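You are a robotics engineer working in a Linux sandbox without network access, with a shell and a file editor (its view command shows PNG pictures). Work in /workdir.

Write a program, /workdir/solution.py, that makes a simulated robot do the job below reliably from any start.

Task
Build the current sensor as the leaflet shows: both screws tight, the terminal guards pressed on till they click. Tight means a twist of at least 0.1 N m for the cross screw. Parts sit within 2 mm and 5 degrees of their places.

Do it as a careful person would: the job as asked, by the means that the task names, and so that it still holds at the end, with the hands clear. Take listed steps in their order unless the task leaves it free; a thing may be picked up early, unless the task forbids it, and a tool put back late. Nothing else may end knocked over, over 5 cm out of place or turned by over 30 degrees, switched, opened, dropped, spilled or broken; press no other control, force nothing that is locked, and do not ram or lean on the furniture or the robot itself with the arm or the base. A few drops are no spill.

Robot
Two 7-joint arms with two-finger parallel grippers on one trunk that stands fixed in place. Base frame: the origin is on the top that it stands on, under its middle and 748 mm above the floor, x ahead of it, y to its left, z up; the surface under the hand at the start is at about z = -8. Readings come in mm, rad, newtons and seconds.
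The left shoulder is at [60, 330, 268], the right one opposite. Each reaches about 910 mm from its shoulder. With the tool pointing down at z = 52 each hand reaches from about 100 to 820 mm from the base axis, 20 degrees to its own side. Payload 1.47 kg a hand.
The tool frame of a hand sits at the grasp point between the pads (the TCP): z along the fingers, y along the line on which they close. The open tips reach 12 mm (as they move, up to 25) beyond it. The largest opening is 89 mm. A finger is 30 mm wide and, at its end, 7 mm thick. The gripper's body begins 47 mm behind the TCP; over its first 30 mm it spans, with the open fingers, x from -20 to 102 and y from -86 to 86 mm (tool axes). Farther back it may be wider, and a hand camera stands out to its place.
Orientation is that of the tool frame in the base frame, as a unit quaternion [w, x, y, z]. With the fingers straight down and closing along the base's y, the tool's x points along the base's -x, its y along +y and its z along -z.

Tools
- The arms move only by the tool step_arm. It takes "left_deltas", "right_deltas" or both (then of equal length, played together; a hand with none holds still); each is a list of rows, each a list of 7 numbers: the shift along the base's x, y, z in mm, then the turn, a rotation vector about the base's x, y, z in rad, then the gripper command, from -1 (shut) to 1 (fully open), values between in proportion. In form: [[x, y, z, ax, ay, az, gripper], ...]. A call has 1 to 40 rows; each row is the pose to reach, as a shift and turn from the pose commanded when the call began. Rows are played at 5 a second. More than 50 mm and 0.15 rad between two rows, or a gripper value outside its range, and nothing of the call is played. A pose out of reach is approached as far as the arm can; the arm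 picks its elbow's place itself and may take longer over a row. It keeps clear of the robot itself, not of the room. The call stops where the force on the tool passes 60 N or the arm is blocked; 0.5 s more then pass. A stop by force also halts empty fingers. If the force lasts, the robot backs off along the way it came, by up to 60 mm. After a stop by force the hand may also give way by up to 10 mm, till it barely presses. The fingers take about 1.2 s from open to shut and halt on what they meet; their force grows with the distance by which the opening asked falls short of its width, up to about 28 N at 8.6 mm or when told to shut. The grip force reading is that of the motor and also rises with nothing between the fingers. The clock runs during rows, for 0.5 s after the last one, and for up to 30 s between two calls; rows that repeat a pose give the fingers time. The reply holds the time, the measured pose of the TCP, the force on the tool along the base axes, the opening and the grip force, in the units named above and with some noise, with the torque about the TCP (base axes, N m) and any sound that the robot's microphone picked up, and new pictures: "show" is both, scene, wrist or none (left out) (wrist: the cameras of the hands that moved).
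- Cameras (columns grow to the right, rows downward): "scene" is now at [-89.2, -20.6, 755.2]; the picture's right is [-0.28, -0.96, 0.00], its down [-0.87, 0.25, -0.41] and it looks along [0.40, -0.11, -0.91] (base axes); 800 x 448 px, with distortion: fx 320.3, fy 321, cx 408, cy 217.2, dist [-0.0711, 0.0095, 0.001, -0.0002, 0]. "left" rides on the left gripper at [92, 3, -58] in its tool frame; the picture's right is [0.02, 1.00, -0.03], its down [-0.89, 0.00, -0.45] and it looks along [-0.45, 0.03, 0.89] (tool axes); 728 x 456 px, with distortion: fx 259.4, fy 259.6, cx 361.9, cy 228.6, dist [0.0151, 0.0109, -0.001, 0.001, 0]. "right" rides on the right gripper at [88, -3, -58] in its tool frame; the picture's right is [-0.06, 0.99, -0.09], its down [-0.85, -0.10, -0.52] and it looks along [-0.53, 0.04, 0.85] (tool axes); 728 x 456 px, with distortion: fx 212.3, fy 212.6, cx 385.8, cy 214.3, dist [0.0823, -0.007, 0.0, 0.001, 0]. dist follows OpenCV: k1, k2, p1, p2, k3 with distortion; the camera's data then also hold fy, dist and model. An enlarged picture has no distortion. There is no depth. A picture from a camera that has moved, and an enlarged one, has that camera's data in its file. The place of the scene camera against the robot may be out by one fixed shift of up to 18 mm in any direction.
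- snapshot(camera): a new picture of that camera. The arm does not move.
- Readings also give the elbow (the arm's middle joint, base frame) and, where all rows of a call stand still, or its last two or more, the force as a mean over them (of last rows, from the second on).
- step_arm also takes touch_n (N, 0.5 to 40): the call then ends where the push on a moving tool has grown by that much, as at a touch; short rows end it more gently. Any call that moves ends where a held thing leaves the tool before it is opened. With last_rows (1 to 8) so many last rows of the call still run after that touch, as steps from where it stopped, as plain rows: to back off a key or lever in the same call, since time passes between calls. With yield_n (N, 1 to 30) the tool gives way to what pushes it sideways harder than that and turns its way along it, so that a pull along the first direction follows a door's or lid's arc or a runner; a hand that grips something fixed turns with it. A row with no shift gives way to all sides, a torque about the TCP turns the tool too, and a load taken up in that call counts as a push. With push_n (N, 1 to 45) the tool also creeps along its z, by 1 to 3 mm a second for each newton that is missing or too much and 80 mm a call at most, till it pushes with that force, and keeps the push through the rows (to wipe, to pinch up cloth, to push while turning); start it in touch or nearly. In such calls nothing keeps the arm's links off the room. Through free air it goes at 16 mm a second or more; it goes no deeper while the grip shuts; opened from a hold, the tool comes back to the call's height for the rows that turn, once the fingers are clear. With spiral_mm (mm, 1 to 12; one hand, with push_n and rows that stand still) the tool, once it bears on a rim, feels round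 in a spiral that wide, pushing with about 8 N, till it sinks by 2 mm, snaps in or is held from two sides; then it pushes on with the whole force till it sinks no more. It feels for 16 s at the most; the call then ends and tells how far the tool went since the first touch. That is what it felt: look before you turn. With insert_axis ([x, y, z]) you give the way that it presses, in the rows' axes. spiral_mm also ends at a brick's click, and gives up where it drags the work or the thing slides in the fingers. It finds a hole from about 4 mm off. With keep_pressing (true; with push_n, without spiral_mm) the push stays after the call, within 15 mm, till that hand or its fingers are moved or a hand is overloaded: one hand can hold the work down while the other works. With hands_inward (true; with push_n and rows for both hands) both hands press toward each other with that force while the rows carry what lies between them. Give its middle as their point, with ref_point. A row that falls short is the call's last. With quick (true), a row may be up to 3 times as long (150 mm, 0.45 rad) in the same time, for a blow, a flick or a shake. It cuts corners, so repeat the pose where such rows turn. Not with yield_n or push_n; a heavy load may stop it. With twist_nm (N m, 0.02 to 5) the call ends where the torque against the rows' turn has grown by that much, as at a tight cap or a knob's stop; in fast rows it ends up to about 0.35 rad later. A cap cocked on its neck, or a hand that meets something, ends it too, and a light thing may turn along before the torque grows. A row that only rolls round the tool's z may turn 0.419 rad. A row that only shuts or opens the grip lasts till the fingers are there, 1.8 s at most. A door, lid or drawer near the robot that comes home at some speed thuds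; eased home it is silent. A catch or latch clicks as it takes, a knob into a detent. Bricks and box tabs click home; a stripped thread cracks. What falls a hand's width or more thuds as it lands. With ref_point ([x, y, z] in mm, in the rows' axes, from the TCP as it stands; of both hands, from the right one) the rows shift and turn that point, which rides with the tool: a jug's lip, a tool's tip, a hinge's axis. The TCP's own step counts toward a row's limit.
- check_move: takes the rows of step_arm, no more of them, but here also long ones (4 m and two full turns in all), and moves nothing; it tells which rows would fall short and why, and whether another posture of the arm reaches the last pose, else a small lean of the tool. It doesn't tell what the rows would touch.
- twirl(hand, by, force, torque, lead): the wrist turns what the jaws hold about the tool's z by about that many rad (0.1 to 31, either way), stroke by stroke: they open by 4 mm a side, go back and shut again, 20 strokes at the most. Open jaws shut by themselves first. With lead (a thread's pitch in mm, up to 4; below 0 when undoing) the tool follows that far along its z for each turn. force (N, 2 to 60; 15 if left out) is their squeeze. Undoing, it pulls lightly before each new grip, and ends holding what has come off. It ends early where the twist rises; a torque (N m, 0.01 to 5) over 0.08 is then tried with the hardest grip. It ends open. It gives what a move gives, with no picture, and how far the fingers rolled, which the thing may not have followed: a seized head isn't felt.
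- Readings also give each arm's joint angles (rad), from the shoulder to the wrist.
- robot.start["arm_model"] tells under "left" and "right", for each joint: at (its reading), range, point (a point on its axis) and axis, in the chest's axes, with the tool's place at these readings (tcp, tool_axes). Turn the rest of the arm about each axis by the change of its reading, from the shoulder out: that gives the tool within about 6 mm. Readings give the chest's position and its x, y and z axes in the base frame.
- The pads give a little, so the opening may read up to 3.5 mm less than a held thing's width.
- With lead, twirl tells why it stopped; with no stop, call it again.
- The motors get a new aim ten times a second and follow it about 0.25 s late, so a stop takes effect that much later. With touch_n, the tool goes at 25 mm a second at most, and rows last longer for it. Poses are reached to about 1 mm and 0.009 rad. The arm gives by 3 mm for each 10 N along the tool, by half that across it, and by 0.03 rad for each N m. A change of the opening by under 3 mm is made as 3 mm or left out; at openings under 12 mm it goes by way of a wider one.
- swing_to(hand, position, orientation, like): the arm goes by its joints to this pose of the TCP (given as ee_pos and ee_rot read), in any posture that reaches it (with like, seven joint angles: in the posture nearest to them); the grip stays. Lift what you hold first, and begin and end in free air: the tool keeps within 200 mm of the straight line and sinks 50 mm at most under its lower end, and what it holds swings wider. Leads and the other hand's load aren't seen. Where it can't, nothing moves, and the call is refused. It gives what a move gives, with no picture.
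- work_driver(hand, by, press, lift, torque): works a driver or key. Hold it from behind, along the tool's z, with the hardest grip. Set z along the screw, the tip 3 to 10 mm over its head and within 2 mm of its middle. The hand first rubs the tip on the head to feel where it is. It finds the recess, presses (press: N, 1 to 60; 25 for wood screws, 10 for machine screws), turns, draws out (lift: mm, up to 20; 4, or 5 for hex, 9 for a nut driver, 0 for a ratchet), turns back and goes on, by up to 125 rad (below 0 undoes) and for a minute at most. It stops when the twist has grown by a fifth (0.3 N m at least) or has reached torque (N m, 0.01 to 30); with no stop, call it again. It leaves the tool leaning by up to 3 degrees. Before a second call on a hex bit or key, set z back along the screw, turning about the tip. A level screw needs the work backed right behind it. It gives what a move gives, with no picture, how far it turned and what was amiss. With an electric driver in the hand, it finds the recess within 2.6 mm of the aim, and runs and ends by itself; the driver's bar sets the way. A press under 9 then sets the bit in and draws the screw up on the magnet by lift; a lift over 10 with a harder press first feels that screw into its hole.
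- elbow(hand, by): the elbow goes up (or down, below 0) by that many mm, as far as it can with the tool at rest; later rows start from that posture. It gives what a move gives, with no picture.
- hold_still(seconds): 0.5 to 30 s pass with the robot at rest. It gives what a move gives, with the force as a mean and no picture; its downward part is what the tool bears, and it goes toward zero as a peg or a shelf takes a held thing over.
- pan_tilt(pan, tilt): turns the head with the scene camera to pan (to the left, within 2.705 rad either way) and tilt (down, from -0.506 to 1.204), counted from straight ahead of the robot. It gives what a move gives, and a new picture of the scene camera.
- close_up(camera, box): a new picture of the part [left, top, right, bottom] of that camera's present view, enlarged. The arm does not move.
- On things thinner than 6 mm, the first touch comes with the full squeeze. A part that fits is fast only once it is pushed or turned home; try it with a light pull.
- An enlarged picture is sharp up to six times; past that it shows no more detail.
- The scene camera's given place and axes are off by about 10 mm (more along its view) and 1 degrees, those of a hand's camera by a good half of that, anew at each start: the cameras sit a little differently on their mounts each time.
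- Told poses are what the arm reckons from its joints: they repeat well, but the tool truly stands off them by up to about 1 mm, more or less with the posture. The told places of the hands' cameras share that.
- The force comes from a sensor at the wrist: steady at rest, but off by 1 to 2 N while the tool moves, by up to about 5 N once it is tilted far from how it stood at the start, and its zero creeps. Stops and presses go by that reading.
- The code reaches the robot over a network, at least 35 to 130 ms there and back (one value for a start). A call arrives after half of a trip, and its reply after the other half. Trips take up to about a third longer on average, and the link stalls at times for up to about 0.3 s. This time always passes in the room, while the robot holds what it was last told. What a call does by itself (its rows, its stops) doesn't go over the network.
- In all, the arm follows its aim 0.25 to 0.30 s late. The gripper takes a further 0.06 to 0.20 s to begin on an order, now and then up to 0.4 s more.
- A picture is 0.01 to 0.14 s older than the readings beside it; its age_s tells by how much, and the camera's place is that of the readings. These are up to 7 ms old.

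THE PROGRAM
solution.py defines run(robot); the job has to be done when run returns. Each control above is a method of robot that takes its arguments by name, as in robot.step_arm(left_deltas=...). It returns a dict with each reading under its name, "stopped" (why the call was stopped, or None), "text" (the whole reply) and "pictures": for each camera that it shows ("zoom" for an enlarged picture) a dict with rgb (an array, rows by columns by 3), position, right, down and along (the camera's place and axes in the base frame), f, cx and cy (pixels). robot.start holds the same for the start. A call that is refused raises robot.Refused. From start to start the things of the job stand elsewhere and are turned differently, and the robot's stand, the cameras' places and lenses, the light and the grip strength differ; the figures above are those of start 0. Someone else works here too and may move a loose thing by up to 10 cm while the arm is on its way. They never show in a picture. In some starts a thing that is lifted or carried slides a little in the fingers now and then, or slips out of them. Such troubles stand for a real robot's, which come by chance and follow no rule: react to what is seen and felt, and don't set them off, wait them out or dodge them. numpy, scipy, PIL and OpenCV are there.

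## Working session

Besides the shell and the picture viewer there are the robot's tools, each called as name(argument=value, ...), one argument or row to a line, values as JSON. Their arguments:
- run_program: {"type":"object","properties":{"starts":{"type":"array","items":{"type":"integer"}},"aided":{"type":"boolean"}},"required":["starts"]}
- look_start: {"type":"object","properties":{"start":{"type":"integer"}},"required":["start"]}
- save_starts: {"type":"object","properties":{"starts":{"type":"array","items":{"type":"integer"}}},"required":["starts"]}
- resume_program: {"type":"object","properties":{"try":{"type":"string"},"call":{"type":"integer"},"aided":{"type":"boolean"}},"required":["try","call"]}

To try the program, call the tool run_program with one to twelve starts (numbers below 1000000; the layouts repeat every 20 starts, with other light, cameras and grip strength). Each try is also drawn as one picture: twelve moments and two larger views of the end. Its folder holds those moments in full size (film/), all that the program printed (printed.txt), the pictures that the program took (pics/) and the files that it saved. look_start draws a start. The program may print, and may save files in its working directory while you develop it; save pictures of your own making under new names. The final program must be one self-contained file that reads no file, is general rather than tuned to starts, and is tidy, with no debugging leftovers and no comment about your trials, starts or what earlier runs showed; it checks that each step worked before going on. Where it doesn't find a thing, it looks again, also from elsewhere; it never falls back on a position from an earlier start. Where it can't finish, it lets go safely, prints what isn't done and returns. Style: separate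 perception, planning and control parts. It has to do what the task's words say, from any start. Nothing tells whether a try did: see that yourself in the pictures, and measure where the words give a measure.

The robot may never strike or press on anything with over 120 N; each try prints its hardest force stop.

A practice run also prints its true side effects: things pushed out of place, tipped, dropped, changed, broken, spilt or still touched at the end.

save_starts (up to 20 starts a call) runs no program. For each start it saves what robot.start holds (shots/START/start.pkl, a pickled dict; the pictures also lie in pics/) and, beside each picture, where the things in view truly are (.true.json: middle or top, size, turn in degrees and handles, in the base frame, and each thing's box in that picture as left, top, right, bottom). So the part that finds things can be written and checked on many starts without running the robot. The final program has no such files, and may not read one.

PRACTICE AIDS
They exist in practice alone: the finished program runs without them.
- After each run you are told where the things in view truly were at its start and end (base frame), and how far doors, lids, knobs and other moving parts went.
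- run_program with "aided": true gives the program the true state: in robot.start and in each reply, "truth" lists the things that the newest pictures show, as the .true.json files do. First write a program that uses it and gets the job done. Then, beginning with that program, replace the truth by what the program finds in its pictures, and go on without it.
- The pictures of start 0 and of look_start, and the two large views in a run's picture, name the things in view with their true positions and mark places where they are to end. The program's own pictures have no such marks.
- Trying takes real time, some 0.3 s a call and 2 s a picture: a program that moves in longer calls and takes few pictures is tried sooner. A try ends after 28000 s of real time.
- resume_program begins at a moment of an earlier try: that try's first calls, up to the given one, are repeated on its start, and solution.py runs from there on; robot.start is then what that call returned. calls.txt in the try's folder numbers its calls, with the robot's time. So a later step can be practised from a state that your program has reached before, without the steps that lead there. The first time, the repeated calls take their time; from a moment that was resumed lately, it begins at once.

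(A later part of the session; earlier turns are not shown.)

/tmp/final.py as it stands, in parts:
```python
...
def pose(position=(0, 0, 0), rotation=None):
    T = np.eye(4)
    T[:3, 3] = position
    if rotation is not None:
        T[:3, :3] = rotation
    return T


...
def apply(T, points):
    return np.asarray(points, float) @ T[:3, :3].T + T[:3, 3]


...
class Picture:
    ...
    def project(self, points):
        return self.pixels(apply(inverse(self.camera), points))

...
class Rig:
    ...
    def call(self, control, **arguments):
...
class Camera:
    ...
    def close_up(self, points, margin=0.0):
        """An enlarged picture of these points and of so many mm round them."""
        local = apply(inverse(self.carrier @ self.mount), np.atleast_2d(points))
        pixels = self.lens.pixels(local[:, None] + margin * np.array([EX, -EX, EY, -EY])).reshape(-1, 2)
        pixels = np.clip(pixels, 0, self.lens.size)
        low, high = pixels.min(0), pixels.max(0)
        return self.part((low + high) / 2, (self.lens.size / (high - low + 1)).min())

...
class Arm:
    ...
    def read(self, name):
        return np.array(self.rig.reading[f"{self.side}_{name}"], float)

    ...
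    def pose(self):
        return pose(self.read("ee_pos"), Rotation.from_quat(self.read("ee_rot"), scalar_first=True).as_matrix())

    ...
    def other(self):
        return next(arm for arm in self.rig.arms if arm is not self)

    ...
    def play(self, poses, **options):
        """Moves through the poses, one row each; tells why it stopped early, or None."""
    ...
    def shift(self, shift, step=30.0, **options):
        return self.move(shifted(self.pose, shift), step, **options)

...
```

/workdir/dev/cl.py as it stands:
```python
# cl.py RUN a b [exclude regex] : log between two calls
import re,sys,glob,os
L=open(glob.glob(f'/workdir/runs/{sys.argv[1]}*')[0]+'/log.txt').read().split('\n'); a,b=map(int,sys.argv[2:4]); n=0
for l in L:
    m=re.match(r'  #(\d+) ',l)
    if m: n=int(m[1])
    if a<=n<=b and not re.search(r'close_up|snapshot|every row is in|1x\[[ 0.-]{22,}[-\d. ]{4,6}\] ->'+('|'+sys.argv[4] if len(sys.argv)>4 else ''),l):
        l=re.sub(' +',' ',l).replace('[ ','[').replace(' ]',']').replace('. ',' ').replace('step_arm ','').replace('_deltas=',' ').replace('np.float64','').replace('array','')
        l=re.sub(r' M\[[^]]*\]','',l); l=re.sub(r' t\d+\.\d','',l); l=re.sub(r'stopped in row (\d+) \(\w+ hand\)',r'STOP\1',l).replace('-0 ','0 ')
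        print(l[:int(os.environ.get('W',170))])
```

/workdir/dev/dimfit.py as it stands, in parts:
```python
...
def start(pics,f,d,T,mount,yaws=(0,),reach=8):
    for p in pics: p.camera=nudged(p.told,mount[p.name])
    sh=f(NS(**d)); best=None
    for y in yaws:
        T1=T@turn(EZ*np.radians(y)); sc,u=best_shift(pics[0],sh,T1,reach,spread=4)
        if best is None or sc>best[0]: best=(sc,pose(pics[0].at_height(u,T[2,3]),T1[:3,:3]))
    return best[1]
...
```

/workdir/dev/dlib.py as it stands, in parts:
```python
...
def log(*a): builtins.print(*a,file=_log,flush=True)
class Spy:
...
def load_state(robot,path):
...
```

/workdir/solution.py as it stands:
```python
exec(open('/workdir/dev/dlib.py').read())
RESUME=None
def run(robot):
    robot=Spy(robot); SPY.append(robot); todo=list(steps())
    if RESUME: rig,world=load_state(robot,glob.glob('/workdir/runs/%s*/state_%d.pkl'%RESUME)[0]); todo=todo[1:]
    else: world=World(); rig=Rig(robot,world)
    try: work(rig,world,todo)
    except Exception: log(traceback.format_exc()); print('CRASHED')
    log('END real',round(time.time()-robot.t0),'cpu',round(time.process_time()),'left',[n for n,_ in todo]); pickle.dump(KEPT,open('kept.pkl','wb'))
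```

```bash
cd /workdir && ls runs/030_start124 | head -50; grep -n "=====" runs/030_start124/log.txt; for s in 124 128 131; do echo $s; grep -n "work_driver\|twirl" runs/030_start$s/log.txt | cut -c1-420 | head -12; done
```

```text
calls.txt
film
film.png
kept
kept.pkl
log.txt
pics
printed.txt
solution.py
state_1129.pkl
state_117.pkl
state_1297.pkl
state_1453.pkl
state_160.pkl
state_1617.pkl
state_1784.pkl
state_1943.pkl
state_203.pkl
state_2114.pkl
state_2285.pkl
state_2462.pkl
state_2626.pkl
state_270.pkl
state_2802.pkl
state_325.pkl
state_442.pkl
state_492.pkl
state_53.pkl
state_535.pkl
state_585.pkl
state_600.pkl
state_666.pkl
state_709.pkl
state_851.pkl
state_915.pkl
state_978.pkl
58:===== core call 53 real 64
159:===== core call 117 real 132
217:===== core call 160 real 166
277:===== bar call 203 real 203
371:===== bar call 270 real 286
445:===== bar call 325 real 352
604:===== bar call 442 real 484
672:===== sensing block call 492 real 541
729:===== sensing block call 535 real 577
797:===== sensing block call 585 real 630
819:===== sensing block call 600 real 658
914:===== board call 666 real 731
976:===== hood call 709 real 785
1158:===== screw call 851 real 933
1240:===== screw call 915 real 1478
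1319:===== tighten call 978 real 2018
1499:===== tighten call 1129 real 2931
1701:===== tighten call 1297 real 3819
1888:===== tighten call 1453 real 4772
2085:===== tighten call 1617 real 5645
2286:===== tighten call 1784 real 6507
2477:===== tighten call 1943 real 7347
2683:===== tighten call 2114 real 8215
2889:===== tighten call 2285 real 9090
3102:===== tighten call 2462 real 10021
3299:===== tighten call 2626 real 10956
3511:===== tighten call 2802 real 11930
124
1224:  #902 t1027.7 twirl hand=left by=31 force=15 lead=0.25 -> [368.4, 21.6, 68.3] F[-0.2, -0.4, 1.1] M[-0.02, -0.06, 0.0] g16.5  fingers rolled: 16.109 | strokes: 9
1225:  #903 t1094.6 twirl hand=left by=19.891 force=15 lead=0.25 -> [369.2, 21.6, 68.2] F[-0.2, -0.3, 1.1] M[-0.02, 0.0, 0.0] g17.1  fingers rolled: 8.57 | strokes: 10
1226:  #904 t1166.6 twirl hand=left by=11.320999999999998 force=15 lead=0.25 -> [370.3, 21.8, 68.4] F[-0.6, -0.3, 0.2] M[0.0, -0.1, 0.0] g17.1  fingers rolled: 7.243 | strokes: 11 | stopped: it turns too hard, or the strokes slip, at about 0.28 N m
1303:  #965 t1296.4 twirl hand=right by=31 force=15 lead=0.25 -> [354.7, -124.3, 67.9] F[0.3, 0.4, 1.4] M[-0.06, 0.0, -0.01] g17.1  fingers rolled: 14.835 | strokes: 7
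1304:  #966 t1361.6 twirl hand=right by=21.165 force=15 lead=0.25 -> [353.6, -125.4, 67.7] F[0.4, 0.5, 1.1] M[-0.06, 0.04, 0.0] g17.1  fingers rolled: 11.013 | strokes: 9
1305:  #967 t1404.8 twirl hand=right by=10.152 force=15 lead=0.25 -> [354.6, -125.0, 67.9] F[-0.4, 0.0, 0.3] M[-0.02, -0.04, 0.0] g17.1  fingers rolled: 4.835 | strokes: 6 | stopped: it turns too hard, or the strokes slip, at about 0.29 N m
1389:  #1035 t1553.0 work_driver hand=right by=60 press=10 lift=4 torque=0.25 -> [359.9, 16.9, 226.1] F[0.0, 0.1, -0.4] M[-0.03, 0.03, 0.01] g28.8  turned: 0.0 | stopped: the bit has found no recess
1404:  #1048 t1627.2 work_driver hand=right by=60 press=10 lift=4 torque=0.25 -> [366.3, 14.1, 226.1] F[0.0, 0.0, 0.4] M[-0.05, -0.05, 0.01] g28.8  turned: 0.0 | stopped: the bit has found no recess
1419:  #1061 t1700.9 work_driver hand=right by=60 press=10 lift=4 torque=0.25 -> [368.1, 13.5, 226.5] F[0.1, -0.3, -0.5] M[0.02, 0.04, 0.01] g28.8  turned: 0.0 | stopped: the bit has found no recess
1434:  #1074 t1774.4 work_driver hand=right by=60 press=10 lift=4 torque=0.25 -> [369.8, 12.7, 226.1] F[-0.1, 0.1, -0.1] M[0.01, 0.07, 0.01] g28.8  turned: 0.0 | stopped: the bit has found no recess
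1449:  #1087 t1848.0 work_driver hand=right by=60 press=10 lift=4 torque=0.25 -> [368.3, 13.8, 226.1] F[-0.1, -0.2, 0.8] M[-0.07, -0.01, 0.03] g28.8  turned: 0.0 | stopped: the bit has found no recess
1464:  #1100 t1922.3 work_driver hand=right by=60 press=10 lift=4 torque=0.25 -> [367.9, 17.3, 225.9] F[0.1, 0.4, 0.6] M[-0.08, 0.05, 0.02] g28.8  turned: 0.0 | stopped: the bit has found no recess
128
1724:  #1209 t1402.6 twirl hand=left by=31 force=15 lead=0.25 -> [357.1, 162.7, 68.1] F[0.4, -1.0, -0.1] M[0.15, 0.07, 0.0] g17.2  fingers rolled: 19.024 | strokes: 7
1725:  #1210 t1478.5 twirl hand=left by=16.976 force=15 lead=0.25 -> [357.1, 162.5, 66.1] F[0.2, -0.9, -0.1] M[0.13, 0.04, -0.01] g16.8  fingers rolled: 13.998 | strokes: 8 | stopped: it turns too hard, or the strokes slip, at about 0.20 N m
1812:  #1278 t1612.7 twirl hand=left by=31 force=15 lead=0.25 -> [361.5, 21.4, 67.4] F[0.3, -0.8, 0.0] M[0.12, 0.04, 0.0] g15.8  fingers rolled: 18.5 | strokes: 7
1813:  #1279 t1690.1 twirl hand=left by=17.5 force=15 lead=0.25 -> [360.4, 22.6, 66.1] F[0.1, -1.0, -0.1] M[0.13, 0.02, 0.0] g16.8  fingers rolled: 14.818 | strokes: 9 | stopped: it turns too hard, or the strokes slip, at about 0.20 N m
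1900:  #1349 t1841.6 work_driver hand=right by=60 press=10 lift=4 torque=0.25 -> [353.3, 163.9, 215.5] F[0.5, 0.9, -1.6] M[-0.17, 0.07, 0.0] g28.1  turned: 0.0 | stopped: the bit has found no recess
1915:  #1362 t1915.9 work_driver hand=right by=60 press=10 lift=4 torque=0.25 -> [354.4, 155.0, 215.0] F[0.3, 0.4, -1.6] M[-0.15, 0.03, -0.01] g28.1  turned: 0.0 | stopped: the bit has found no recess
1935:  #1379 t1992.5 work_driver hand=right by=60 press=10 lift=4 torque=0.25 -> [354.4, 155.7, 215.2] F[0.2, 0.8, -1.4] M[-0.16, 0.05, -0.01] g28.1  turned: 0.0 | stopped: the bit has found no recess
1961:  #1401 t2072.4 work_driver hand=right by=60 press=10 lift=4 torque=0.25 -> [356.8, 157.2, 215.1] F[-0.1, 0.5, -1.3] M[-0.1, 0.0, -0.01] g28.1  turned: 0.0 | stopped: the bit has found no recess
1976:  #1414 t2146.3 work_driver hand=right by=60 press=10 lift=4 torque=0.25 -> [357.2, 154.9, 215.1] F[0.0, 0.7, -1.9] M[-0.14, 0.01, -0.02] g28.1  turned: 0.0 | stopped: the bit has found no recess
1991:  #1427 t2220.3 work_driver hand=right by=60 press=10 lift=4 torque=0.25 -> [358.6, 151.9, 215.0] F[-0.3, 1.4, -1.8] M[-0.16, -0.01, -0.01] g28.1  turned: 0.0 | stopped: the bit has found no recess
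2092:  #1509 t2403.6 work_driver hand=right by=60 press=10 lift=4 torque=0.25 -> [349.1, 162.1, 219.3] F[0.0, 1.2, -2.7] M[-0.19, -0.01, -0.02] g28.1  turned: 8.447 | stopped: it turns freely and follows no thread
2107:  #1522 t2434.4 work_driver hand=right by=60 press=10 lift=4 torque=0.25 -> [360.4, 161.8, 215.7] F[0.3, 0.3, -0.6] M[-0.09, -0.02, -0.02] g28.1  turned: 0.628 | stopped: the twist has grown
131
1072:  #786 t958.9 twirl hand=left by=31 force=15 lead=0.25 -> [346.2, 169.2, 67.5] F[0.2, 0.6, 0.4] M[-0.11, 0.03, -0.01] g16.8  fingers rolled: 19.024 | strokes: 7
1073:  #787 t1018.7 twirl hand=left by=16.976 force=15 lead=0.25 -> [346.0, 170.1, 66.5] F[1.0, 0.1, 1.1] M[-0.08, 0.08, 0.0] g15.6  fingers rolled: 15.708 | strokes: 6
1151:  #849 t1165.8 twirl hand=left by=31 force=15 lead=0.25 -> [356.1, 30.4, 66.7] F[0.3, 0.3, 1.0] M[-0.1, 0.03, 0.0] g16.8  fingers rolled: 17.279 | strokes: 8
1152:  #850 t1237.8 twirl hand=left by=18.721 force=15 lead=0.25 -> [355.2, 29.6, 66.6] F[0.4, 0.7, 0.3] M[-0.1, 0.05, -0.01] g16.8  fingers rolled: 17.628 | strokes: 8
1243:  #925 t1348.2 work_driver hand=right by=60 press=10 lift=4 torque=0.25 -> [347.5, 169.6, 216.6] F[-0.4, -0.4, 0.6] M[0.05, -0.06, 0.01] g27.6  turned: 0.332 | stopped: the twist has grown
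1271:  #949 t1403.8 work_driver hand=right by=60 press=10 lift=4 torque=0.25 -> [353.8, 28.5, 216.4] F[-0.1, -0.9, -0.5] M[0.1, 0.0, 0.0] g27.6  turned: 0.07 | stopped: the twist has grown
```

```bash
cd /workdir && W=230 python3 dev/cl.py 030_start124 978 1066 close_up | cut -c1-230
```

```text
seated 0.74 0.4 [0.56 -0.43 0.42]
===== tighten call 978 real 2018
plans [('left', 2.7, [483.0, -156.0, 8.0])] cpu 190
 #979 right 2x[0 0 50 0 0 0 -0.55] -> [379.4, -88.1, 163.2] F[-0.2, 0.1, 0.3] g19.9 
 #980 swing_to hand=right position=[310 -410 320.] like=[0.92 -1.13 -0.65 2.35 -0.6 1.79 0.46] -> [310.5, -409.9, 320.2] F[-0.2, 0.1, 0.6] g19.9 [0.85 -1.09 -0.64 2.35 -0.56 1.75 0.4] 
 #981 left 2x[0 0 0 0 0 0 -0.17] -> [309.7, 409.9, 320.0] F[-0.3, 0.1, 0.2] g37.5 
 #983 left 18x[174 -558 -167 0.01 0.01 -1.65 -0.17] -> [483.7, -148.0, 153.0] F[-0.6, 0.1, 0.0] g37.5 
neighbour terminal guard 0.66 [-1.72 0.38 0.18]
 #987 left 1x[-45 3 5 0 0 0 -0.17] -> [438.6, -144.8, 158.0] F[-0.5, 0.2, 0.0] g37.5 
 #990 left 2x[90 -7 0 0 0 0 -0.17] -> [528.2, -152.9, 158.5] F[-0.7, 0.1, 0.2] g37.5 
anyhow (0.8, (2.46), ([484.27, -155.04, 5.55]), 87) (0.82, (2.43), ([484.27, -155.15, 5.97]), 85)
look screwdriver 0.8 [484.27 -155.04 5.55] [1.87 5.73 -2.37] 87 views 3
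plan left 2.7 hold [-14.81 0 14.58] [1 0 -0.] open 10 to [340 0 200.] [-0.48 0 0.88] 15
 #994 left 5x[-44 8 -101 0.04 0 0.01 -0.17] -> [484.5, -144.2, 56.7] F[-0.2, 0.4, 0.6] g37.5 
check 0.78 [0.31 0.06 0.]
 #997 left 1x[1 2 -20 0 0 0 -0.17] touch_n=5.0 -> [486.0, -141.6, 36.5] F[-0.3, 0.5, 0.8] g37.5 
 #998 left 1x[-1 0 -9 0 0 0 -0.17] touch_n=5.0 -> [484.4, -141.6, 27.6] F[-0.4, 0.4, 0.0] g37.5 
 #999 left 1x[1 0 -4 0 0 0 -0.17] touch_n=5.0 -> [485.9, -141.9, 23.7] F[-0.7, -0.2, 0.4] g37.5 
 #1000 left 1x[0 1 -2 0 0 0 -0.17] touch_n=5.0 -> [486.0, -140.8, 21.7] F[-0.6, -0.3, 0.3] g37.5 
at grasp [-0.56 -0.54 -0.5]
 #1001 left 2x[0 0 0 0 0 0 -1.] -> [486.0, -140.7, 21.7] F[-0.7, 0.0, 0.6] g27.7 
 #1002 left 4x[0 -2 30 0 0 0 -1.] -> [486.5, -143.3, 52.2] F[-0.2, -0.2, -0.7] g27.7 
 #1004 left 24x[-145 149 169 0.26 1.41 2.56 -1.] -> [340.7, 5.7, 220.6] F[-0.2, 0.1, 0.2] g27.7 
 #1005 right 2x[0 0 0 0 0 0 0.07] -> [310.4, -409.9, 320.0] F[0.2, 0.3, 0.4] g47.3 
 #1007 right 11x[4 327 40 0.5 -0.08 -0.3 0.07] -> [313.8, -83.2, 359.6] F[-0.1, -0.3, 0.4] g47.3 
slid? 0.6425893203666578 0.6604657460416615
held 0.64 [0.31 -0.1 0.01] [1 -3 7.] at [15.52 -0.1 15.35]
 #1011 right 3x[11 39 -73 -0.01 -0.01 0 0.07] touch_n=5.0 -> [324.5, -44.3, 286.6] F[-0.3, 0.3, 0.5] g47.3 
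 #1012 right 1x[1 5 -9 0 0 0 0.07] touch_n=5.0 -> [326.2, -39.7, 278.1] F[-0.1, 0.3, 0.3] g47.3 
 #1013 right 1x[0 2 -4 0 0 0 0.07] touch_n=5.0 -> [326.3, -37.3, 273.6] F[-0.3, 0.3, 0.3] g47.3 
 #1014 right 1x[0 0 -1 0 0 0 0.07] touch_n=5.0 -> [326.1, -37.3, 272.6] F[-0.3, 0.2, 0.3] g47.3 
at grasp [0.65 0.34 -0.26]
 #1015 right 2x[0 0 0 0 0 0 -1.] -> [326.3, -36.9, 272.9] F[0.1, 1.1, 0.6] g28.8 
 #1016 left 2x[0 0 0 0 0 0 0.02] -> [340.7, 5.6, 221.1] F[-0.1, -0.3, 1.2] g45.1 
 #1017 left 4x[26 84 48 0 0 0 0.02] -> [366.5, 90.3, 268.9] F[0.2, -0.2, 1.6] g45.1 
 #1018 swing_to hand=left position=[310 410 320.] like=[0.92 -1.13 -0.65 2.35 -0.6 1.79 0.46] -> [309.8, 410.5, 319.6] F[-0.3, 0.2, 0.5] g45.1 [0.86 -1.1 -0.64 2.35 -0.57 1.76 0.41] 
 #1020 right 7x[42 58 -13 -0.44 0.24 -0.36 -1.] -> [368.5, 21.2, 259.7] F[0.0, 0.5, 0.4] g28.8 
base 0.66 [0.02 -0.78 -0.02] 0
 #1023 left 2x[0 0 0 0 0 0 1.] -> [309.9, 410.0, 319.3] F[-0.4, -0.1, 0.3] g88.8 
 #1025 left 12x[131 -302 -168 -0.23 0.48 0.88 1.] -> [441.4, 107.7, 151.5] F[-0.2, 0.2, 1.0] g88.8 
 #1026 right 1x[0 0 -15 0 0 0 -1.] touch_n=3.0 -> [368.2, 20.8, 244.8] F[0.3, 0.5, 0.5] g28.8 
 #1027 right 1x[0 0 -7 0 0 0 -1.] touch_n=3.0 -> [367.8, 20.8, 237.4] F[0.3, 0.5, 0.5] g28.8 
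tip 0.66 [1.12 0.48 181.36] screw 0.64 0.6 way [-1.32 1.43 -8.68]
 #1031 right 1x[-1 2 -3 0 0 0 -1.] touch_n=3 -> [366.7, 22.9, 233.9] F[-0.1, 0.6, 0.6] g28.8 
tip 0.63 [0.75 0.31 181.19] screw 0.63 0.6 way [-0.09 -0.61 -5.43]
 #1035 work_driver hand=right by=60 press=10 lift=4 torque=0.25 -> [359.9, 16.9, 226.1] F[0.0, 0.1, -0.4] g28.8 turned: 0.0 | stopped: the bit has found no recess
 #1036 right 1x[0 0 5 0 0 0 -1.] -> [359.5, 16.7, 231.0] F[-0.1, 0.3, -0.8] g28.8 
 #1037 right 3x[0 0 25 0 0 0 -1.] -> [359.3, 16.3, 256.0] F[-0.2, 0.2, -0.5] g28.8 
 #1038 right 15x[0 0 0 -0.06 -0.01 -2.03 -1.] -> [359.7, 16.6, 255.7] F[-0.3, 0.2, -0.9] g28.8 
 #1039 right 1x[7 5 -7 0.01 -0.03 0.02 -1.] touch_n=3.0 -> [366.6, 22.3, 249.0] F[0.0, 0.5, -0.3] g28.8 
 #1040 right 1x[1 0 -6 0 0 0 -1.] touch_n=3.0 -> [367.5, 21.1, 243.5] F[-0.2, 0.4, -0.4] g28.8 
tip 0.65 [-0.68 0.12 181.54] screw 0.59 0.5 way [1.87 0.01 -14.33]
 #1044 right 1x[2 0 -9 0 0 0 -1.] touch_n=3 -> [369.5, 21.5, 234.1] F[-0.1, 0.3, -0.4] g28.8 
tip 0.64 [-0.17 0.78 181.59] screw 0.64 0.5 way [-0.5 0.01 -5.42]
 #1048 work_driver hand=right by=60 press=10 lift=4 torque=0.25 -> [366.3, 14.1, 226.1] F[0.0, 0.0, 0.4] g28.8 turned: 0.0 | stopped: the bit has found no recess
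 #1049 right 1x[0 0 5 0 0 0 -1.] -> [366.7, 13.8, 231.1] F[-0.1, 0.3, -0.7] g28.8 
 #1050 right 3x[0 0 25 0 0 0 -1.] -> [365.9, 13.5, 256.0] F[-0.1, 0.2, -0.9] g28.8 
 #1051 right 12x[0 0 0 -0.05 0.02 -1.63 -1.] -> [367.0, 13.8, 255.8] F[-0.3, 0.2, -1.2] g28.8 
 #1052 right 1x[3 8 -7 -0.01 -0.04 0.04 -1.] touch_n=3.0 -> [369.6, 21.7, 249.4] F[0.1, 0.1, -0.7] g28.8 
 #1053 right 1x[0 1 -6 -0.01 0 0 -1.] touch_n=3.0 -> [369.7, 23.0, 243.0] F[0.2, 0.1, -0.3] g28.8 
tip 0.66 [-1.59 -0.12 181.45] screw 0.59 0.5 way [1.1 -0.96 -14.06]
 #1057 right 1x[1 -2 -9 0 0 0 -1.] touch_n=3 -> [370.7, 20.9, 233.9] F[0.1, -0.1, -0.7] g28.8 
tip 0.61 [-1.17 0.13 181.43] screw 0.55 -0.0 way [-0.06 0.89 -5.91]
 #1061 work_driver hand=right by=60 press=10 lift=4 torque=0.25 -> [368.1, 13.5, 226.5] F[0.1, -0.3, -0.5] g28.8 turned: 0.0 | stopped: the bit has found no recess
 #1062 right 1x[0 0 5 0 0 0 -1.] -> [368.2, 13.4, 232.0] F[0.0, 0.2, -1.1] g28.8 
 #1063 right 3x[0 0 25 0 0 0 -1.] -> [367.1, 12.9, 256.7] F[-0.1, 0.0, -0.8] g28.8 
 #1064 right 12x[0 0 0 -0.06 0.02 -1.63 -1.] -> [367.7, 13.5, 257.0] F[0.2, 0.0, -0.7] g28.8 
 #1065 right 1x[3 8 -9 -0.01 -0.03 0.05 -1.] touch_n=3.0 -> [370.8, 20.8, 247.8] F[0.0, -0.2, -0.4] g28.8 
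 #1066 right 1x[0 1 -5 0 0 0 -1.] touch_n=3.0 -> [370.8, 21.9, 242.7] F[0.1, 0.0, -0.6] g28.8 
```

```bash
cd /workdir && cat dev/show.py; grep -n "^tip" runs/030_start128/log.txt | cut -c1-200; grep -n "^tip" runs/030_start131/log.txt | cut -c1-200; sed -n '2107,2135p' runs/030_start128/log.txt | cut -c1-250
```

```text
# show.py RUN label [indices] | show.py RUN:call RUN:call ... : overlays of kept pictures
exec(open('/workdir/dev/olib.py').read())
def get(name):
    run=glob.glob(f'/workdir/runs/{name}*')[0]; D=pickle.load(open(f'{run}/kept.pkl','rb')); st=sorted(glob.glob(f'{run}/state_*'))
    scale=float(os.environ.get('S',0)) or pickle.load(open(st[0],'rb'))['scale']
    return [dict(d,scale=scale) for d in D]
if ':' in sys.argv[1]:
    D=[]
    for a in sys.argv[1:]:
        name,calls=a.split(':'); A=get(name)
        for c in calls.split(','):
            lab=c.rstrip('0123456789'); n=int(c[len(lab):]); D.append(min((d for d in A if d['label'].startswith(lab)),key=lambda d:abs(d['n']-n)))
            if D[-1]['label']=='tip': D[-1:]=[d for d in A if d['n']==D[-1]['n']]
else:
    D=[d for d in get(sys.argv[1]) if d['label'] in sys.argv[2].split(',')]
    if len(sys.argv)<4: print([d['n'] for d in D]); sys.exit()
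    D=[D[int(i)] for i in sys.argv[3].split(',')]
ims=[]
for d in D:
    p=unpack(d); scale=d['scale']; sh=next((k.shape for k in KINDS if k.name==d.get('kind')),base_shape()).scaled(scale)
    im=draw(p,[(sh,d['fit'])]+[(globals()[n+'_shape']().scaled(scale),T) for n,T in d.get('more',[])] if 'fit' in d and not os.environ.get('RAW') else [],2 if p.size[0]<1000 else 1,float(os.environ.get('G',0.8))); cv2.putText(im,f"{d['label']} #{d['n']}",(8,30),0,1,(0,255,255),2); ims.append(im)
n=len(ims); cols=1 if n==1 else 2 if n<=4 else 3; mont(ims,cols,{1:1000,2:640,3:500}[cols])
1889:tip 0.64 [ -0.6    2.7  173.09] screw 0.63 0.0 way [  0.44   1.68 -13.98]
1894:tip 0.63 [  0.18   2.39 173.11] screw 0.76 -0.7 way [-2.1   0.97 -5.84]
1899:tip 0.65 [ -0.38   2.38 173.11] screw 0.76 -0.7 way [-0.59 -0.45 -5.48]
1909:tip 0.66 [ -1.56   1.32 173.02] screw 0.77 -0.9 way [  1.83  -2.89 -13.98]
1914:tip 0.62 [ -1.21   1.36 173.27] screw 0.73 -0.8 way [-0.66 -0.38 -4.91]
1924:tip 0.66 [ -2.31   0.86 173.06] screw 0.75 -0.8 way [  0.08  -1.16 -14.13]
1929:tip 0.58 [ -2.59  -0.16 172.91] screw 0.73 -0.8 way [-1.27 -0.55 -5.37]
1934:tip 0.62 [ -2.34   0.57 172.9 ] screw 0.78 -0.6 way [-0.01 -0.13 -4.8 ]
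1944:tip 0.65 [ -3.09   0.41 172.83] screw 0.6 0.1 way [  1.5    0.49 -12.52]
1949:tip 0.62 [ -2.21   0.41 173.16] screw 0.76 -0.7 way [-2.02 -0.51 -5.73]
1954:tip 0.65 [ -3.19   0.58 173.11] screw 0.79 -0.8 way [ 0.91 -0.68 -5.96]
1959:tip 0.61 [ -2.27  -0.11 172.72] screw 0.76 -0.7 way [-0.84 -0.67 -5.8 ]
1970:tip 0.63 [ -4.13   0.23 172.74] screw 0.62 0.1 way [  2.71  -1.55 -12.25]
1975:tip 0.64 [ -4.08   0.35 173.05] screw 0.74 -0.7 way [ 0.43 -0.1  -6.15]
1985:tip 0.61 [ -5.02   0.4  172.83] screw 0.74 -0.9 way [  0.82  -1.67 -14.16]
1990:tip 0.64 [ -4.06   0.34 173.17] screw 0.77 -0.8 way [-0.8  -0.21 -4.89]
2086:tip 0.6 [ -0.09   8.08 172.06] screw 0.78 -0.5 way [  3.52   6.54 -14.72]
2091:tip 0.64 [  0.08   7.74 172.15] screw 0.77 -0.7 way [ 0.42 -0.79 -5.1 ]
2101:tip 0.65 [ -2.37   4.05 172.09] screw 0.76 -0.6 way [  1.    -4.13 -14.5 ]
2106:tip 0.62 [ -2.51   3.48 172.32] screw 0.77 -0.7 way [-0.61 -0.64 -5.53]
2112:tip 0.69 [ -0.64   2.64 171.17] screw 0.62 0.6 way [-0.79 -1.69 -3.97]
2129:tip 0.61 [ -2.09   2.3  172.43] screw 0.69 -0.7 way [ -0.37  -0.4  -14.73]
2134:tip 0.62 [ -2.17   2.17 172.27] screw 0.75 -0.9 way [-0.1   0.55 -6.24]
2140:tip 0.61 [ -0.63   2.25 171.25] screw 0.63 -0.6 way [-2.31 -1.79 -4.81]
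1227:tip 0.66 [  1.97   1.67 172.11] screw 0.8 1.5 way [  0.4    1.76 -12.28]
1232:tip 0.66 [  2.17   1.76 172.02] screw 0.54 0.7 way [-1.77  0.19 -6.2 ]
1237:tip 0.65 [  2.3    1.68 172.25] screw 0.79 1.4 way [ 1.32 -1.67 -4.23]
1242:tip 0.66 [  2.12   1.75 171.94] screw 0.78 1.4 way [ 0.36 -0.79 -5.22]
1248:tip 0.66 [  1.24   2.   172.25] screw 0.71 1.2 way [-0.15 -0.45 -3.54]
1265:tip 0.63 [  1.57   0.72 171.9 ] screw 0.76 1.8 way [ -0.51  -1.41 -13.12]
1270:tip 0.66 [  1.81   0.68 171.95] screw 0.73 1.7 way [ 0.39 -0.25 -4.94]
1276:tip 0.69 [  1.58   0.88 171.93] screw 0.69 1.2 way [-0.36 -0.99 -3.7 ]
  #1522 t2434.4 work_driver hand=right by=60 press=10 lift=4 torque=0.25 -> [360.4, 161.8, 215.7] F[0.3, 0.3, -0.6] M[-0.09, -0.02, -0.02] g28.1  turned: 0.628 | stopped: the twist has grown
  #1523 t2435.2 step_arm right_deltas=1x[ 0.  0.  5.  0.  0.  0. -1.] -> [359.8, 161.3, 220.4] F[0.2, 0.8, -3.0] M[-0.11, 0.04, -0.02] g28.1  
  #1524 t2436.1 step_arm right_deltas=1x[ 0.  0.  0.  0.  0.  0. -1.] -> [359.9, 161.5, 220.4] F[0.3, 0.7, -2.9] M[-0.09, 0.05, -0.02] g28.1  
  #1525 close_up camera=left box=[300 211 421 287]
  #1526 close_up camera=right box=[282 149 403 225]
tip 0.69 [ -0.64   2.64 171.17] screw 0.62 0.6 way [-0.79 -1.69 -3.97]
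  #1527 t2437.9 step_arm right_deltas=3x[ 0.  0. 25.  0.  0.  0. -1.] -> [360.1, 161.7, 245.5] F[0.0, 0.8, -2.2] M[-0.11, 0.0, -0.01] g28.1  
  #1528 t2440.5 step_arm right_deltas=10x[ 0.    0.    0.    0.    0.06 -1.38 -1.  ] -> [361.3, 161.9, 245.1] F[0.3, 0.9, -2.3] M[-0.13, 0.05, -0.01] g28.1  
  #1529 t2442.3 swing_to hand=left position=[370.54 412.06 160.94] like=[ 1.03 -0.35 -1.2   2.33 -0.31  1.33  0.22] -> [370.6, 412.0, 160.6] F[0.8, -1.0, -0.4] M[0.14, 0.12, -0.05] g88.8 [ 0.97 -0.31 -1.15  2.34 -0.27  1.31  0.18] 
  #1530 t2444.0 swing_to hand=left position=[310. 410. 320.] like=[ 0.92 -1.13 -0.65  2.35 -0.6   1.79  0.46] -> [309.9, 410.4, 320.4] F[0.5, -1.2, -0.5] M[0.18, 0.06, 0.0] g88.8 [ 0.84 -1.09 -0.64  2.35 -0.56  1.75  0.4 ] 
  #1531 check_move right_deltas=7x[   3.   -137.    -28.     -0.04    0.     -0.04   -1.  ] every row is in reach
  #1532 t2447.0 step_arm right_deltas=10x[   3.   -137.      7.     -0.04    0.     -0.04   -1.  ] -> [363.1, 24.4, 252.1] F[0.0, 1.1, -2.1] M[-0.16, -0.01, -0.02] g28.1  
  #1533 t2447.8 step_arm right_deltas=1x[ 0.  0.  0.  0.  0.  0. -1.] -> [363.2, 24.9, 252.5] F[0.3, 1.0, -2.4] M[-0.16, 0.05, -0.01] g28.1  
  #1534 close_up camera=right box=[184 107 409 248]
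base 0.69 [0.3  0.1  0.46] 0
  #1535 check_move left_deltas=11x[ 113.   -292.   -155.     -0.29    0.53    0.98    1.  ] every row is in reach
  #1536 t2451.2 step_arm left_deltas=11x[ 113.   -292.   -155.     -0.29    0.53    0.98    1.  ] -> [423.0, 118.4, 165.0] F[-0.1, -0.8, -0.5] M[0.09, 0.01, -0.03] g88.8  
  #1537 t2452.6 step_arm right_deltas=1x[  1.  -0. -15.   0.   0.   0.  -1.] touch_n=3.0 -> [364.2, 25.2, 237.1] F[0.2, 0.4, -2.7] M[-0.08, 0.02, -0.02] g28.1  
  #1538 t2453.5 step_arm right_deltas=1x[-0. -0. -6.  0.  0.  0. -1.] touch_n=3.0 -> [364.0, 25.4, 231.4] F[0.1, 0.3, -2.7] M[-0.05, 0.01, -0.02] g28.1  
  #1539 t2454.4 step_arm right_deltas=1x[ 0.  0.  0.  0.  0.  0. -1.] -> [364.1, 25.4, 231.6] F[0.2, 0.3, -2.8] M[-0.06, 0.03, -0.02] g28.1  
  #1540 close_up camera=left box=[300 217 421 293]
  #1541 close_up camera=right box=[282 147 404 223]
tip 0.61 [ -2.09   2.3  172.43] screw 0.69 -0.7 way [ -0.37  -0.4  -14.73]
  #1542 t2456.0 step_arm right_deltas=1x[ 0. -1. -9.  0.  0.  0. -1.] touch_n=3 -> [363.9, 24.0, 222.3] F[0.1, 0.6, -2.8] M[-0.11, 0.02, -0.01] g28.1  
  #1543 t2456.8 step_arm right_deltas=1x[ 0.  0.  0.  0.  0.  0. -1.] -> [364.0, 24.3, 222.8] F[0.2, 0.7, -2.7] M[-0.12, 0.03, -0.01] g28.1  
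  #1544 close_up camera=left box=[300 211 421 287]
  #1545 close_up camera=right box=[282 149 403 225]
tip 0.62 [ -2.17   2.17 172.27] screw 0.75 -0.9 way [-0.1   0.55 -6.24]
  #1546 t2486.2 work_driver hand=right by=60 press=10 lift=4 torque=0.25 -> [359.1, 21.2, 215.5] F[-0.1, 1.1, -1.3] M[-0.17, -0.01, -0.01] g28.1  turned: 1.187 | stopped: the twist has grown
```

```bash
cd /workdir && RAW=1 python3 dev/show.py 030_start124:tip1034 030_start131:tip929; grep -n "HEAD_HEIGHT\|SHANK" src/16_models.py; sed -n '/def screw_shape/,/^def holder/p' src/16_models.py | head -70
```

```text
8:HEAD_RADIUS, HEAD_HEIGHT, SHANK, SHAFT = 5.15, 3.8, 11.33, 92.0
118:    s.cylinder(0, 0, 0, HEAD_HEIGHT - 1, HEAD_RADIUS, edges="sb")
119:    s.cylinder(0, 0, HEAD_HEIGHT - 1, HEAD_HEIGHT, HEAD_RADIUS, 4.07, edges="t")
120:    s.cylinder(0, 0, 1 - SHANK, 0, 2.79, edges="s")
121:    s.cylinder(0, 0, -SHANK, 1 - SHANK, 1.94, 2.79, edges="b")
def screw_shape():
    """The origin lies under the head, z points from the tip to the head."""
    s = Shape(0.6)
    s.cylinder(0, 0, 0, HEAD_HEIGHT - 1, HEAD_RADIUS, edges="sb")
    s.cylinder(0, 0, HEAD_HEIGHT - 1, HEAD_HEIGHT, HEAD_RADIUS, 4.07, edges="t")
    s.cylinder(0, 0, 1 - SHANK, 0, 2.79, edges="s")
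    s.cylinder(0, 0, -SHANK, 1 - SHANK, 1.94, 2.79, edges="b")
    return s


def driver_shape():
    """The origin lies at the handle's front end, z points from the tip to the handle, which is flatter along x."""
    s = Shape(2.0, roughness=1.0)
    profile = [(2, 11.0), (7, 12.2), (17, 11.2), (24, 11.6), (44, 14.8), (64, 15.4), (88, 15.5), (97, 12.5), (102, 5.0)]
    for (low, radius), (high, top_radius) in zip(profile, profile[1:]):
        s.cylinder(0, 0, low, high, radius, top_radius, "st" if high == 24 else "s")
    s.circle(0, 0, 85.5, 15.6)
    s.cylinder(0, 0, -SHAFT, 2, 2.6, edges="s")
    s.corners = [corners * (0.92, 1, 1) for corners in s.corners]
    return s


def tip_shape():
    """The screwdriver's shaft; the origin lies at its point."""
    s = Shape(0.6)
    s.cylinder(0, 0, 0, 3.2, 0.6, 2.45, edges="sb")
    s.cylinder(0, 0, 3.2, 13.6, 2.45, edges="st")
    s.spacing = 1.5
    s.cylinder(0, 0, 13.6, SHAFT - 25, 2.6, edges="s")
    return s


def rack_shape(half_span, half_length, height):
    s = Shape(2.5)
    for k in SIGNS:
        s.prism(rectangle(4.0, half_length, k * half_span), 0, height)
    s.prism(rectangle(half_span - 4.0, 4.0), 0, 4.0, "tb")
    return s


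def holder_shape():
```

View /workdir/pics/m.png

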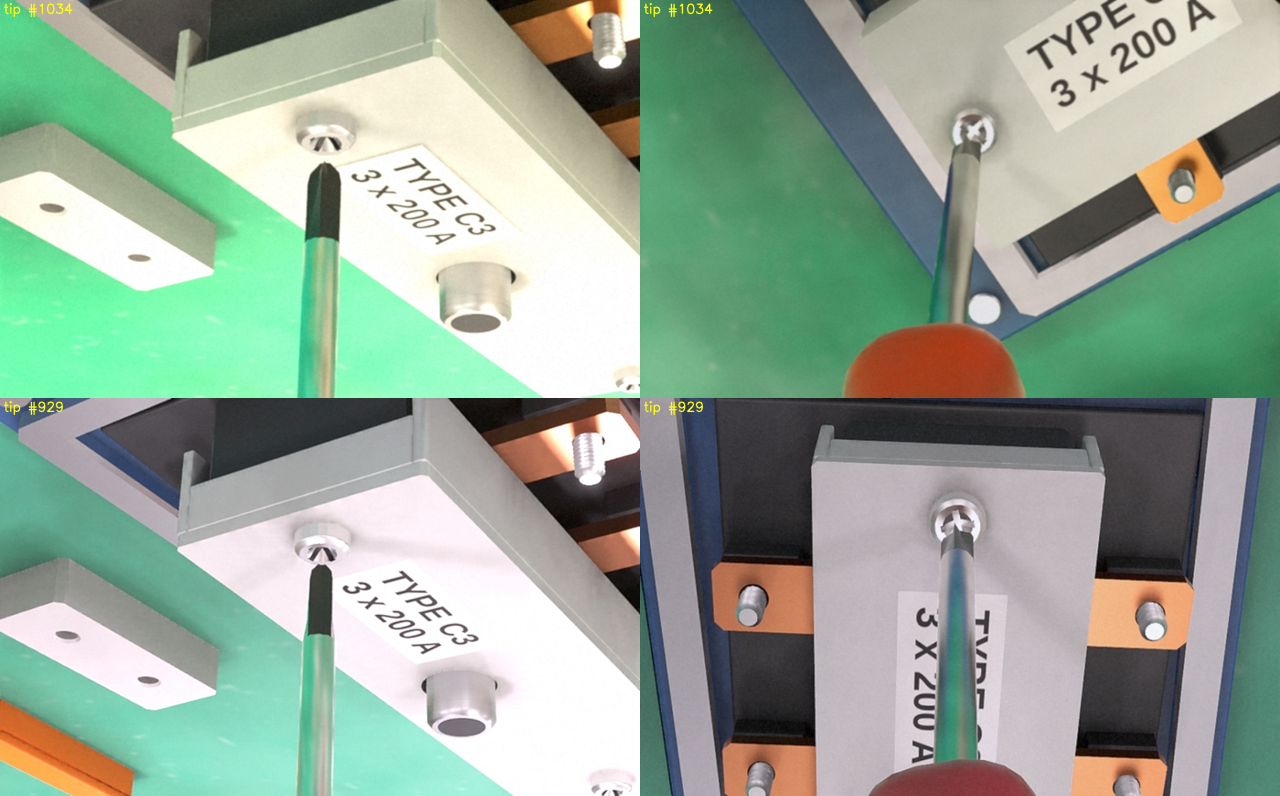

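```bash
cd /workdir && sed -n '1383,1389p' runs/030_start124/log.txt | cut -c1-200; cat > dev/e6.py <<'EOF'
exec(open('/workdir/dev/dlib.py').read())
def run(robot):
    robot=Spy(robot); SPY.append(robot)
    rig,world=load_state(robot,'/workdir/runs/030_start124/state_978.pkl')
    arm=rig.arms[1]; arm.opening=0; rig.arms[0].opening=FULL_GAP
    tip=np.array([0.75,0.31,181.19]); n=[0]
    head=apply(arm.pose,tip)-5*EZ
    def shot():
        p=arm.other.camera.close_up([head],10); n[0]+=1
        u,v=p.project(head).astype(int).ravel()[:2]
        cv2.imwrite(f's{n[0]:02d}.png',p.rgb[max(v-70,0):v+70,max(u-90,0):u+90,::-1])
    log(arm.joints, robot.start['arm_model']['right'].keys() if isinstance(robot.start['arm_model']['right'],dict) else 0, arm._planner.chain.low, arm._planner.chain.high)
    shot()
    arm.shift(-11*EZ,touch_n=3); shot()
    arm.play([arm.pose]*5,push_n=10); shot()
    for k in range(10):
        ref=(arm.pose[:3,:3]@tip).tolist()
        r=rig.call('step_arm',right_deltas=[[0,0,0,0,0,-0.1*j,-1] for j in (1,2,2,2)],push_n=10,twist_nm=0.25,ref_point=ref)
        shot()
        if r['stopped'] or abs(r['right_moment'][2])>0.3: break
    arm.shift(10*EZ); shot()
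EOF
cp dev/e6.py solution.py
```

```text
tip 0.66 [  1.12   0.48 181.36] screw 0.64 0.6 way [-1.32  1.43 -8.68]
  #1031 t1488.8 step_arm right_deltas=1x[-1.  2. -3. -0.  0.  0. -1.] touch_n=3 -> [366.7, 22.9, 233.9] F[-0.1, 0.6, 0.6] M[-0.1, 0.0, 0.0] g28.8  
  #1032 t1489.6 step_arm right_deltas=1x[ 0.  0.  0.  0.  0.  0. -1.] -> [366.9, 22.8, 234.3] F[-0.1, 0.4, 0.4] M[-0.08, 0.0, 0.0] g28.8  
  #1033 close_up camera=left box=[285 204 406 280]
  #1034 close_up camera=right box=[300 151 421 227]
tip 0.63 [  0.75   0.31 181.19] screw 0.63 0.6 way [-0.09 -0.61 -5.43]
  #1035 t1553.0 work_driver hand=right by=60 press=10 lift=4 torque=0.25 -> [359.9, 16.9, 226.1] F[0.0, 0.1, -0.4] M[-0.03, 0.03, 0.01] g28.8  turned: 0.0 | stopped: the bit has found no recess
```

resume_program(
  try="030_start124",
  call=1034,
  aided=true,
)

```text
start 124: the program ran to its end; ended at 1503 s after 18 calls; force stops 0; side effects: cs driver is still touched; picture: runs/031_start124/film.png
truly, at the start (base frame, mm): steel core middle [246.0, -89.0, 5.0], turned -21.0 degrees; copper bar middle [520.0, 245.0, -5.0], turned -98.0 degrees; sensing block middle [143.0, -114.0, 0.0], turned 162.0 degrees; steel core middle [278.0, 60.0, 5.0], turned -30.0 degrees; copper bar middle [347.0, 208.0, -5.0], turned -115.0 degrees; sensing block middle [404.0, 316.0, 0.0], turned -165.0 degrees; steel core middle [192.0, -102.0, 5.0], turned 32.0 degrees; copper bar middle [425.0, 124.0, 7.0], turned -75.0 degrees; sensing block middle [461.0, 61.0, 0.0], turned -81.0 degrees; long circuit board middle [23.0, -161.0, 3.0], turned 107.0 degrees; sensor hood middle [499.0, -375.0, 5.0], turned -98.0 degrees; cross screw middle [273.0, -198.0, -3.0], turned -156.0 degrees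; terminal guard middle [150.0, -263.0, 0.0], turned -79.0 degrees; cross screw middle [317.0, 97.0, -3.0], turned -20.0 degrees; terminal guard middle [366.0, -182.0, 0.0], turned -12.0 degrees; leaflet middle [631.0, -56.0, 120.0], turned -97.0 degrees
truly, at the end (base frame, mm): copper bar middle [357.0, -96.0, 16.0], turned 85.0 degrees; copper bar middle [365.0, -8.0, 16.0], turned 85.0 degrees; sensing block middle [365.0, -8.0, 25.0], turned -95.0 degrees; copper bar middle [361.0, -52.0, 16.0], turned -95.0 degrees; sensing block middle [357.0, -96.0, 25.0], turned 85.0 degrees; long circuit board middle [361.0, -52.0, 43.0], turned -95.0 degrees; sensor hood middle [361.0, -52.0, 31.0], turned -96.0 degrees; cross screw middle [368.0, 21.0, 38.0], turned -171.0 degrees; terminal guard middle [150.0, -263.0, 0.0], turned -79.0 degrees; cross screw middle [354.0, -125.0, 38.0], turned 10.0 degrees; terminal guard middle [366.0, -182.0, 0.0], turned -12.0 degrees; cross screwdriver middle [372.0, 22.0, 153.0], turned -7.0 degrees; current sensor base middle [361.0, -52.0, 21.0], turned -95.0 degrees; leaflet middle [631.0, -56.0, 120.0], turned -97.0 degrees; capacitor middle [667.0, 295.0, 16.0], turned -90.0 degrees; capacitor middle [670.0, 336.0, 16.0], turned -94.0 degrees
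```

```bash
cd /workdir && grep -v close_up runs/031_start124/log.txt | cut -c1-330; cat dev/mont.py | head -20; python3 dev/mont.py 5 300 runs/031_start124/s*.png
```

```text
  #979 hold_still seconds=0.5
[ 1.05 -0.01 -0.19  2.03 -0.01  1.12  1.53] dict_keys(['at', 'range', 'point', 'axis', 'slides', 'tcp', 'tool_axes']) [-3.05 -2.02 -3.05 -0.05 -3.05 -1.66 -3.05] [3.05 2.06 3.05 3.16 3.05 3.11 3.05]
  #981 t1492.4 step_arm right_deltas=1x[  0.   0. -11.   0.   0.   0.  -1.] touch_n=3 -> [367.0, 22.9, 227.7] F[-0.1, 0.3, 0.6] M[-0.08, 0.01, 0.0] g28.8  stopped in row 1 (right hand): TOUCH
  #983 t1494.2 step_arm right_deltas=5x[ 0.  0.  0.  0.  0.  0. -1.] push_n=10 -> [367.1, 23.4, 227.6] F[-1.7, -1.4, 10.7] M[-0.44, 0.29, 0.0] g28.8  
  #985 t1495.7 step_arm right_deltas=4x[ 0.   0.   0.   0.   0.  -0.2 -1. ] push_n=10 twist_nm=0.25 ref_point=[  -0.09   -2.08 -181.18] -> [367.7, 23.9, 227.9] F[-2.0, -1.5, 10.8] M[-0.41, 0.32, 0.0] g28.8  
  #987 t1497.5 step_arm right_deltas=4x[ 0.   0.   0.   0.   0.  -0.2 -1. ] push_n=10 twist_nm=0.25 ref_point=[  -0.04   -2.24 -181.18] -> [368.4, 23.3, 228.0] F[-1.7, -1.0, 10.4] M[-0.36, 0.31, 0.0] g28.8  
  #989 t1499.0 step_arm right_deltas=4x[ 0.   0.   0.   0.   0.  -0.2 -1. ] push_n=10 twist_nm=0.25 ref_point=[  -0.29   -1.43 -181.19] -> [369.0, 24.1, 228.0] F[-1.6, -0.4, 9.7] M[-0.25, 0.3, 0.0] g28.8  
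  #991 t1500.6 step_arm right_deltas=4x[ 0.   0.   0.   0.   0.  -0.2 -1. ] push_n=10 twist_nm=0.25 ref_point=[  -1.23   -1.76 -181.18] -> [369.3, 23.6, 227.0] F[-1.2, 0.1, 9.3] M[-0.26, 0.2, 0.02] g28.8  
  #993 t1501.9 step_arm right_deltas=4x[ 0.   0.   0.   0.   0.  -0.2 -1. ] push_n=10 twist_nm=0.25 ref_point=[  -0.99   -1.07 -181.19] -> [369.1, 23.5, 227.0] F[-0.1, 0.3, 0.7] M[-0.07, 0.01, 0.01] g28.8  stopped in row 4 (right hand): the torque grew by the amount asked; the commanded pose is now the measured one
  #995 t1502.9 step_arm right_deltas=1x[ 0.  0. 10.  0.  0.  0. -1.] -> [369.1, 23.4, 236.4] F[-0.1, 0.2, 0.2] M[-0.04, 0.0, 0.0] g28.8  
import sys,cv2,numpy as np
def mont(files,cols=2,w=800,out='/workdir/pics/m.png',label=True):
    ims=[]
    for f in files:
        im=cv2.imread(f) if isinstance(f,str) else f
        h=int(round(im.shape[0]*w/im.shape[1])); im=cv2.resize(im,(w,h),interpolation=cv2.INTER_AREA if w<im.shape[1] else cv2.INTER_CUBIC)
        if label and isinstance(f,str): cv2.putText(im,'/'.join(f.split('/')[-2:]),(4,14),0,0.45,(0,255,255),1)
        ims.append(im)
    H=max(i.shape[0] for i in ims)
    ims=[np.pad(i,((0,H-i.shape[0]),(0,0),(0,0))) for i in ims]
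    while len(ims)%cols: ims.append(np.zeros_like(ims[0]))
    cv2.imwrite(out,np.vstack([np.hstack(ims[i:i+cols]) for i in range(0,len(ims),cols)]))
if __name__=='__main__':
    mont(sys.argv[3:],int(sys.argv[1]),int(sys.argv[2]))
```

View /workdir/pics/m.png

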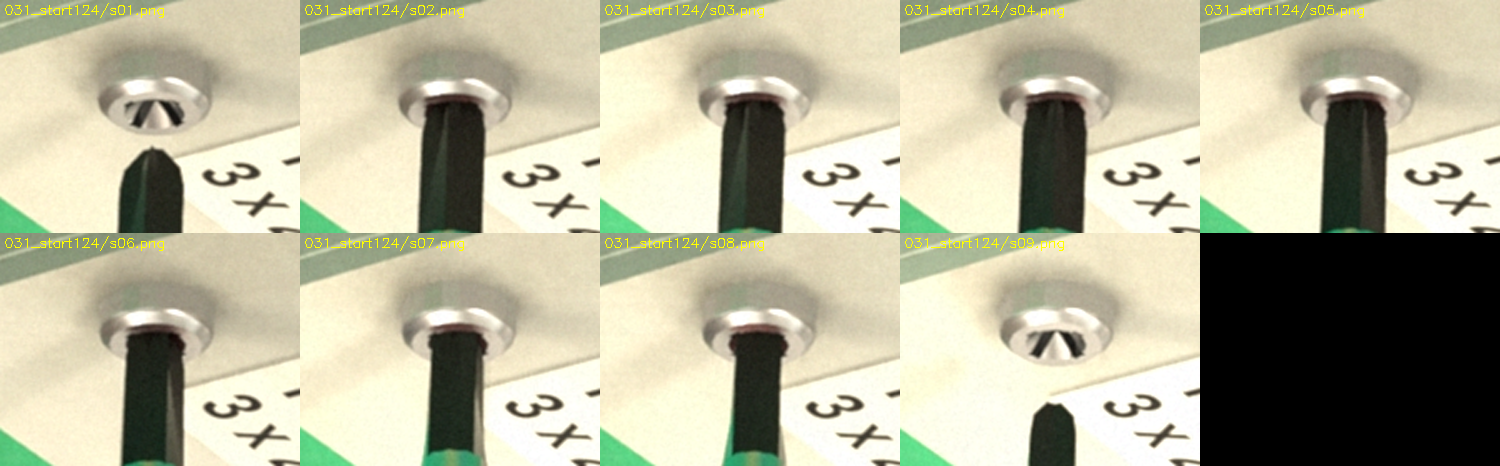

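```bash
cd /workdir && cat > dev/e6.py <<'EOF'
exec(open('/workdir/dev/dlib.py').read())
def run(robot):
    robot=Spy(robot); SPY.append(robot)
    rig,world=load_state(robot,'/workdir/runs/030_start124/state_978.pkl')
    arm=rig.arms[1]; arm.opening=0; rig.arms[0].opening=FULL_GAP
    tip=np.array([0.75,0.31,181.19]); n=[0]
    head=apply(arm.pose,tip)-5*EZ
    def shot():
        p=arm.other.camera.close_up([head],10); n[0]+=1
        u,v=p.project(head).astype(int).ravel()[:2]
        cv2.imwrite(f's{n[0]:02d}.png',p.rgb[max(v-70,0):v+70,max(u-90,0):u+90,::-1])
        log([t for t in robot.last.get('truth',[]) if 'screw' in str(t.get('name'))][:3] if n[0]==1 else [(t.get('middle'),t.get('turn')) for t in robot.last.get('truth',[]) if 'screw' in str(t.get('name'))])
    shot()
    arm.shift(-11*EZ,touch_n=3)
    arm.play([arm.pose]*5,push_n=10)
    for k,a in enumerate([0.35,0.35]+[0.05]*24):
        ref=(arm.pose[:3,:3]@tip).tolist()
        r=rig.call('step_arm',right_deltas=[[0,0,0,0,0,-a*j,-1] for j in (1,1,1)],push_n=10,ref_point=ref)
        shot()
        if r['stopped'] or abs(r['right_moment'][2])>0.36: break
    arm.shift(10*EZ); shot()
EOF
cp dev/e6.py solution.py
```

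```text
(no output)
```

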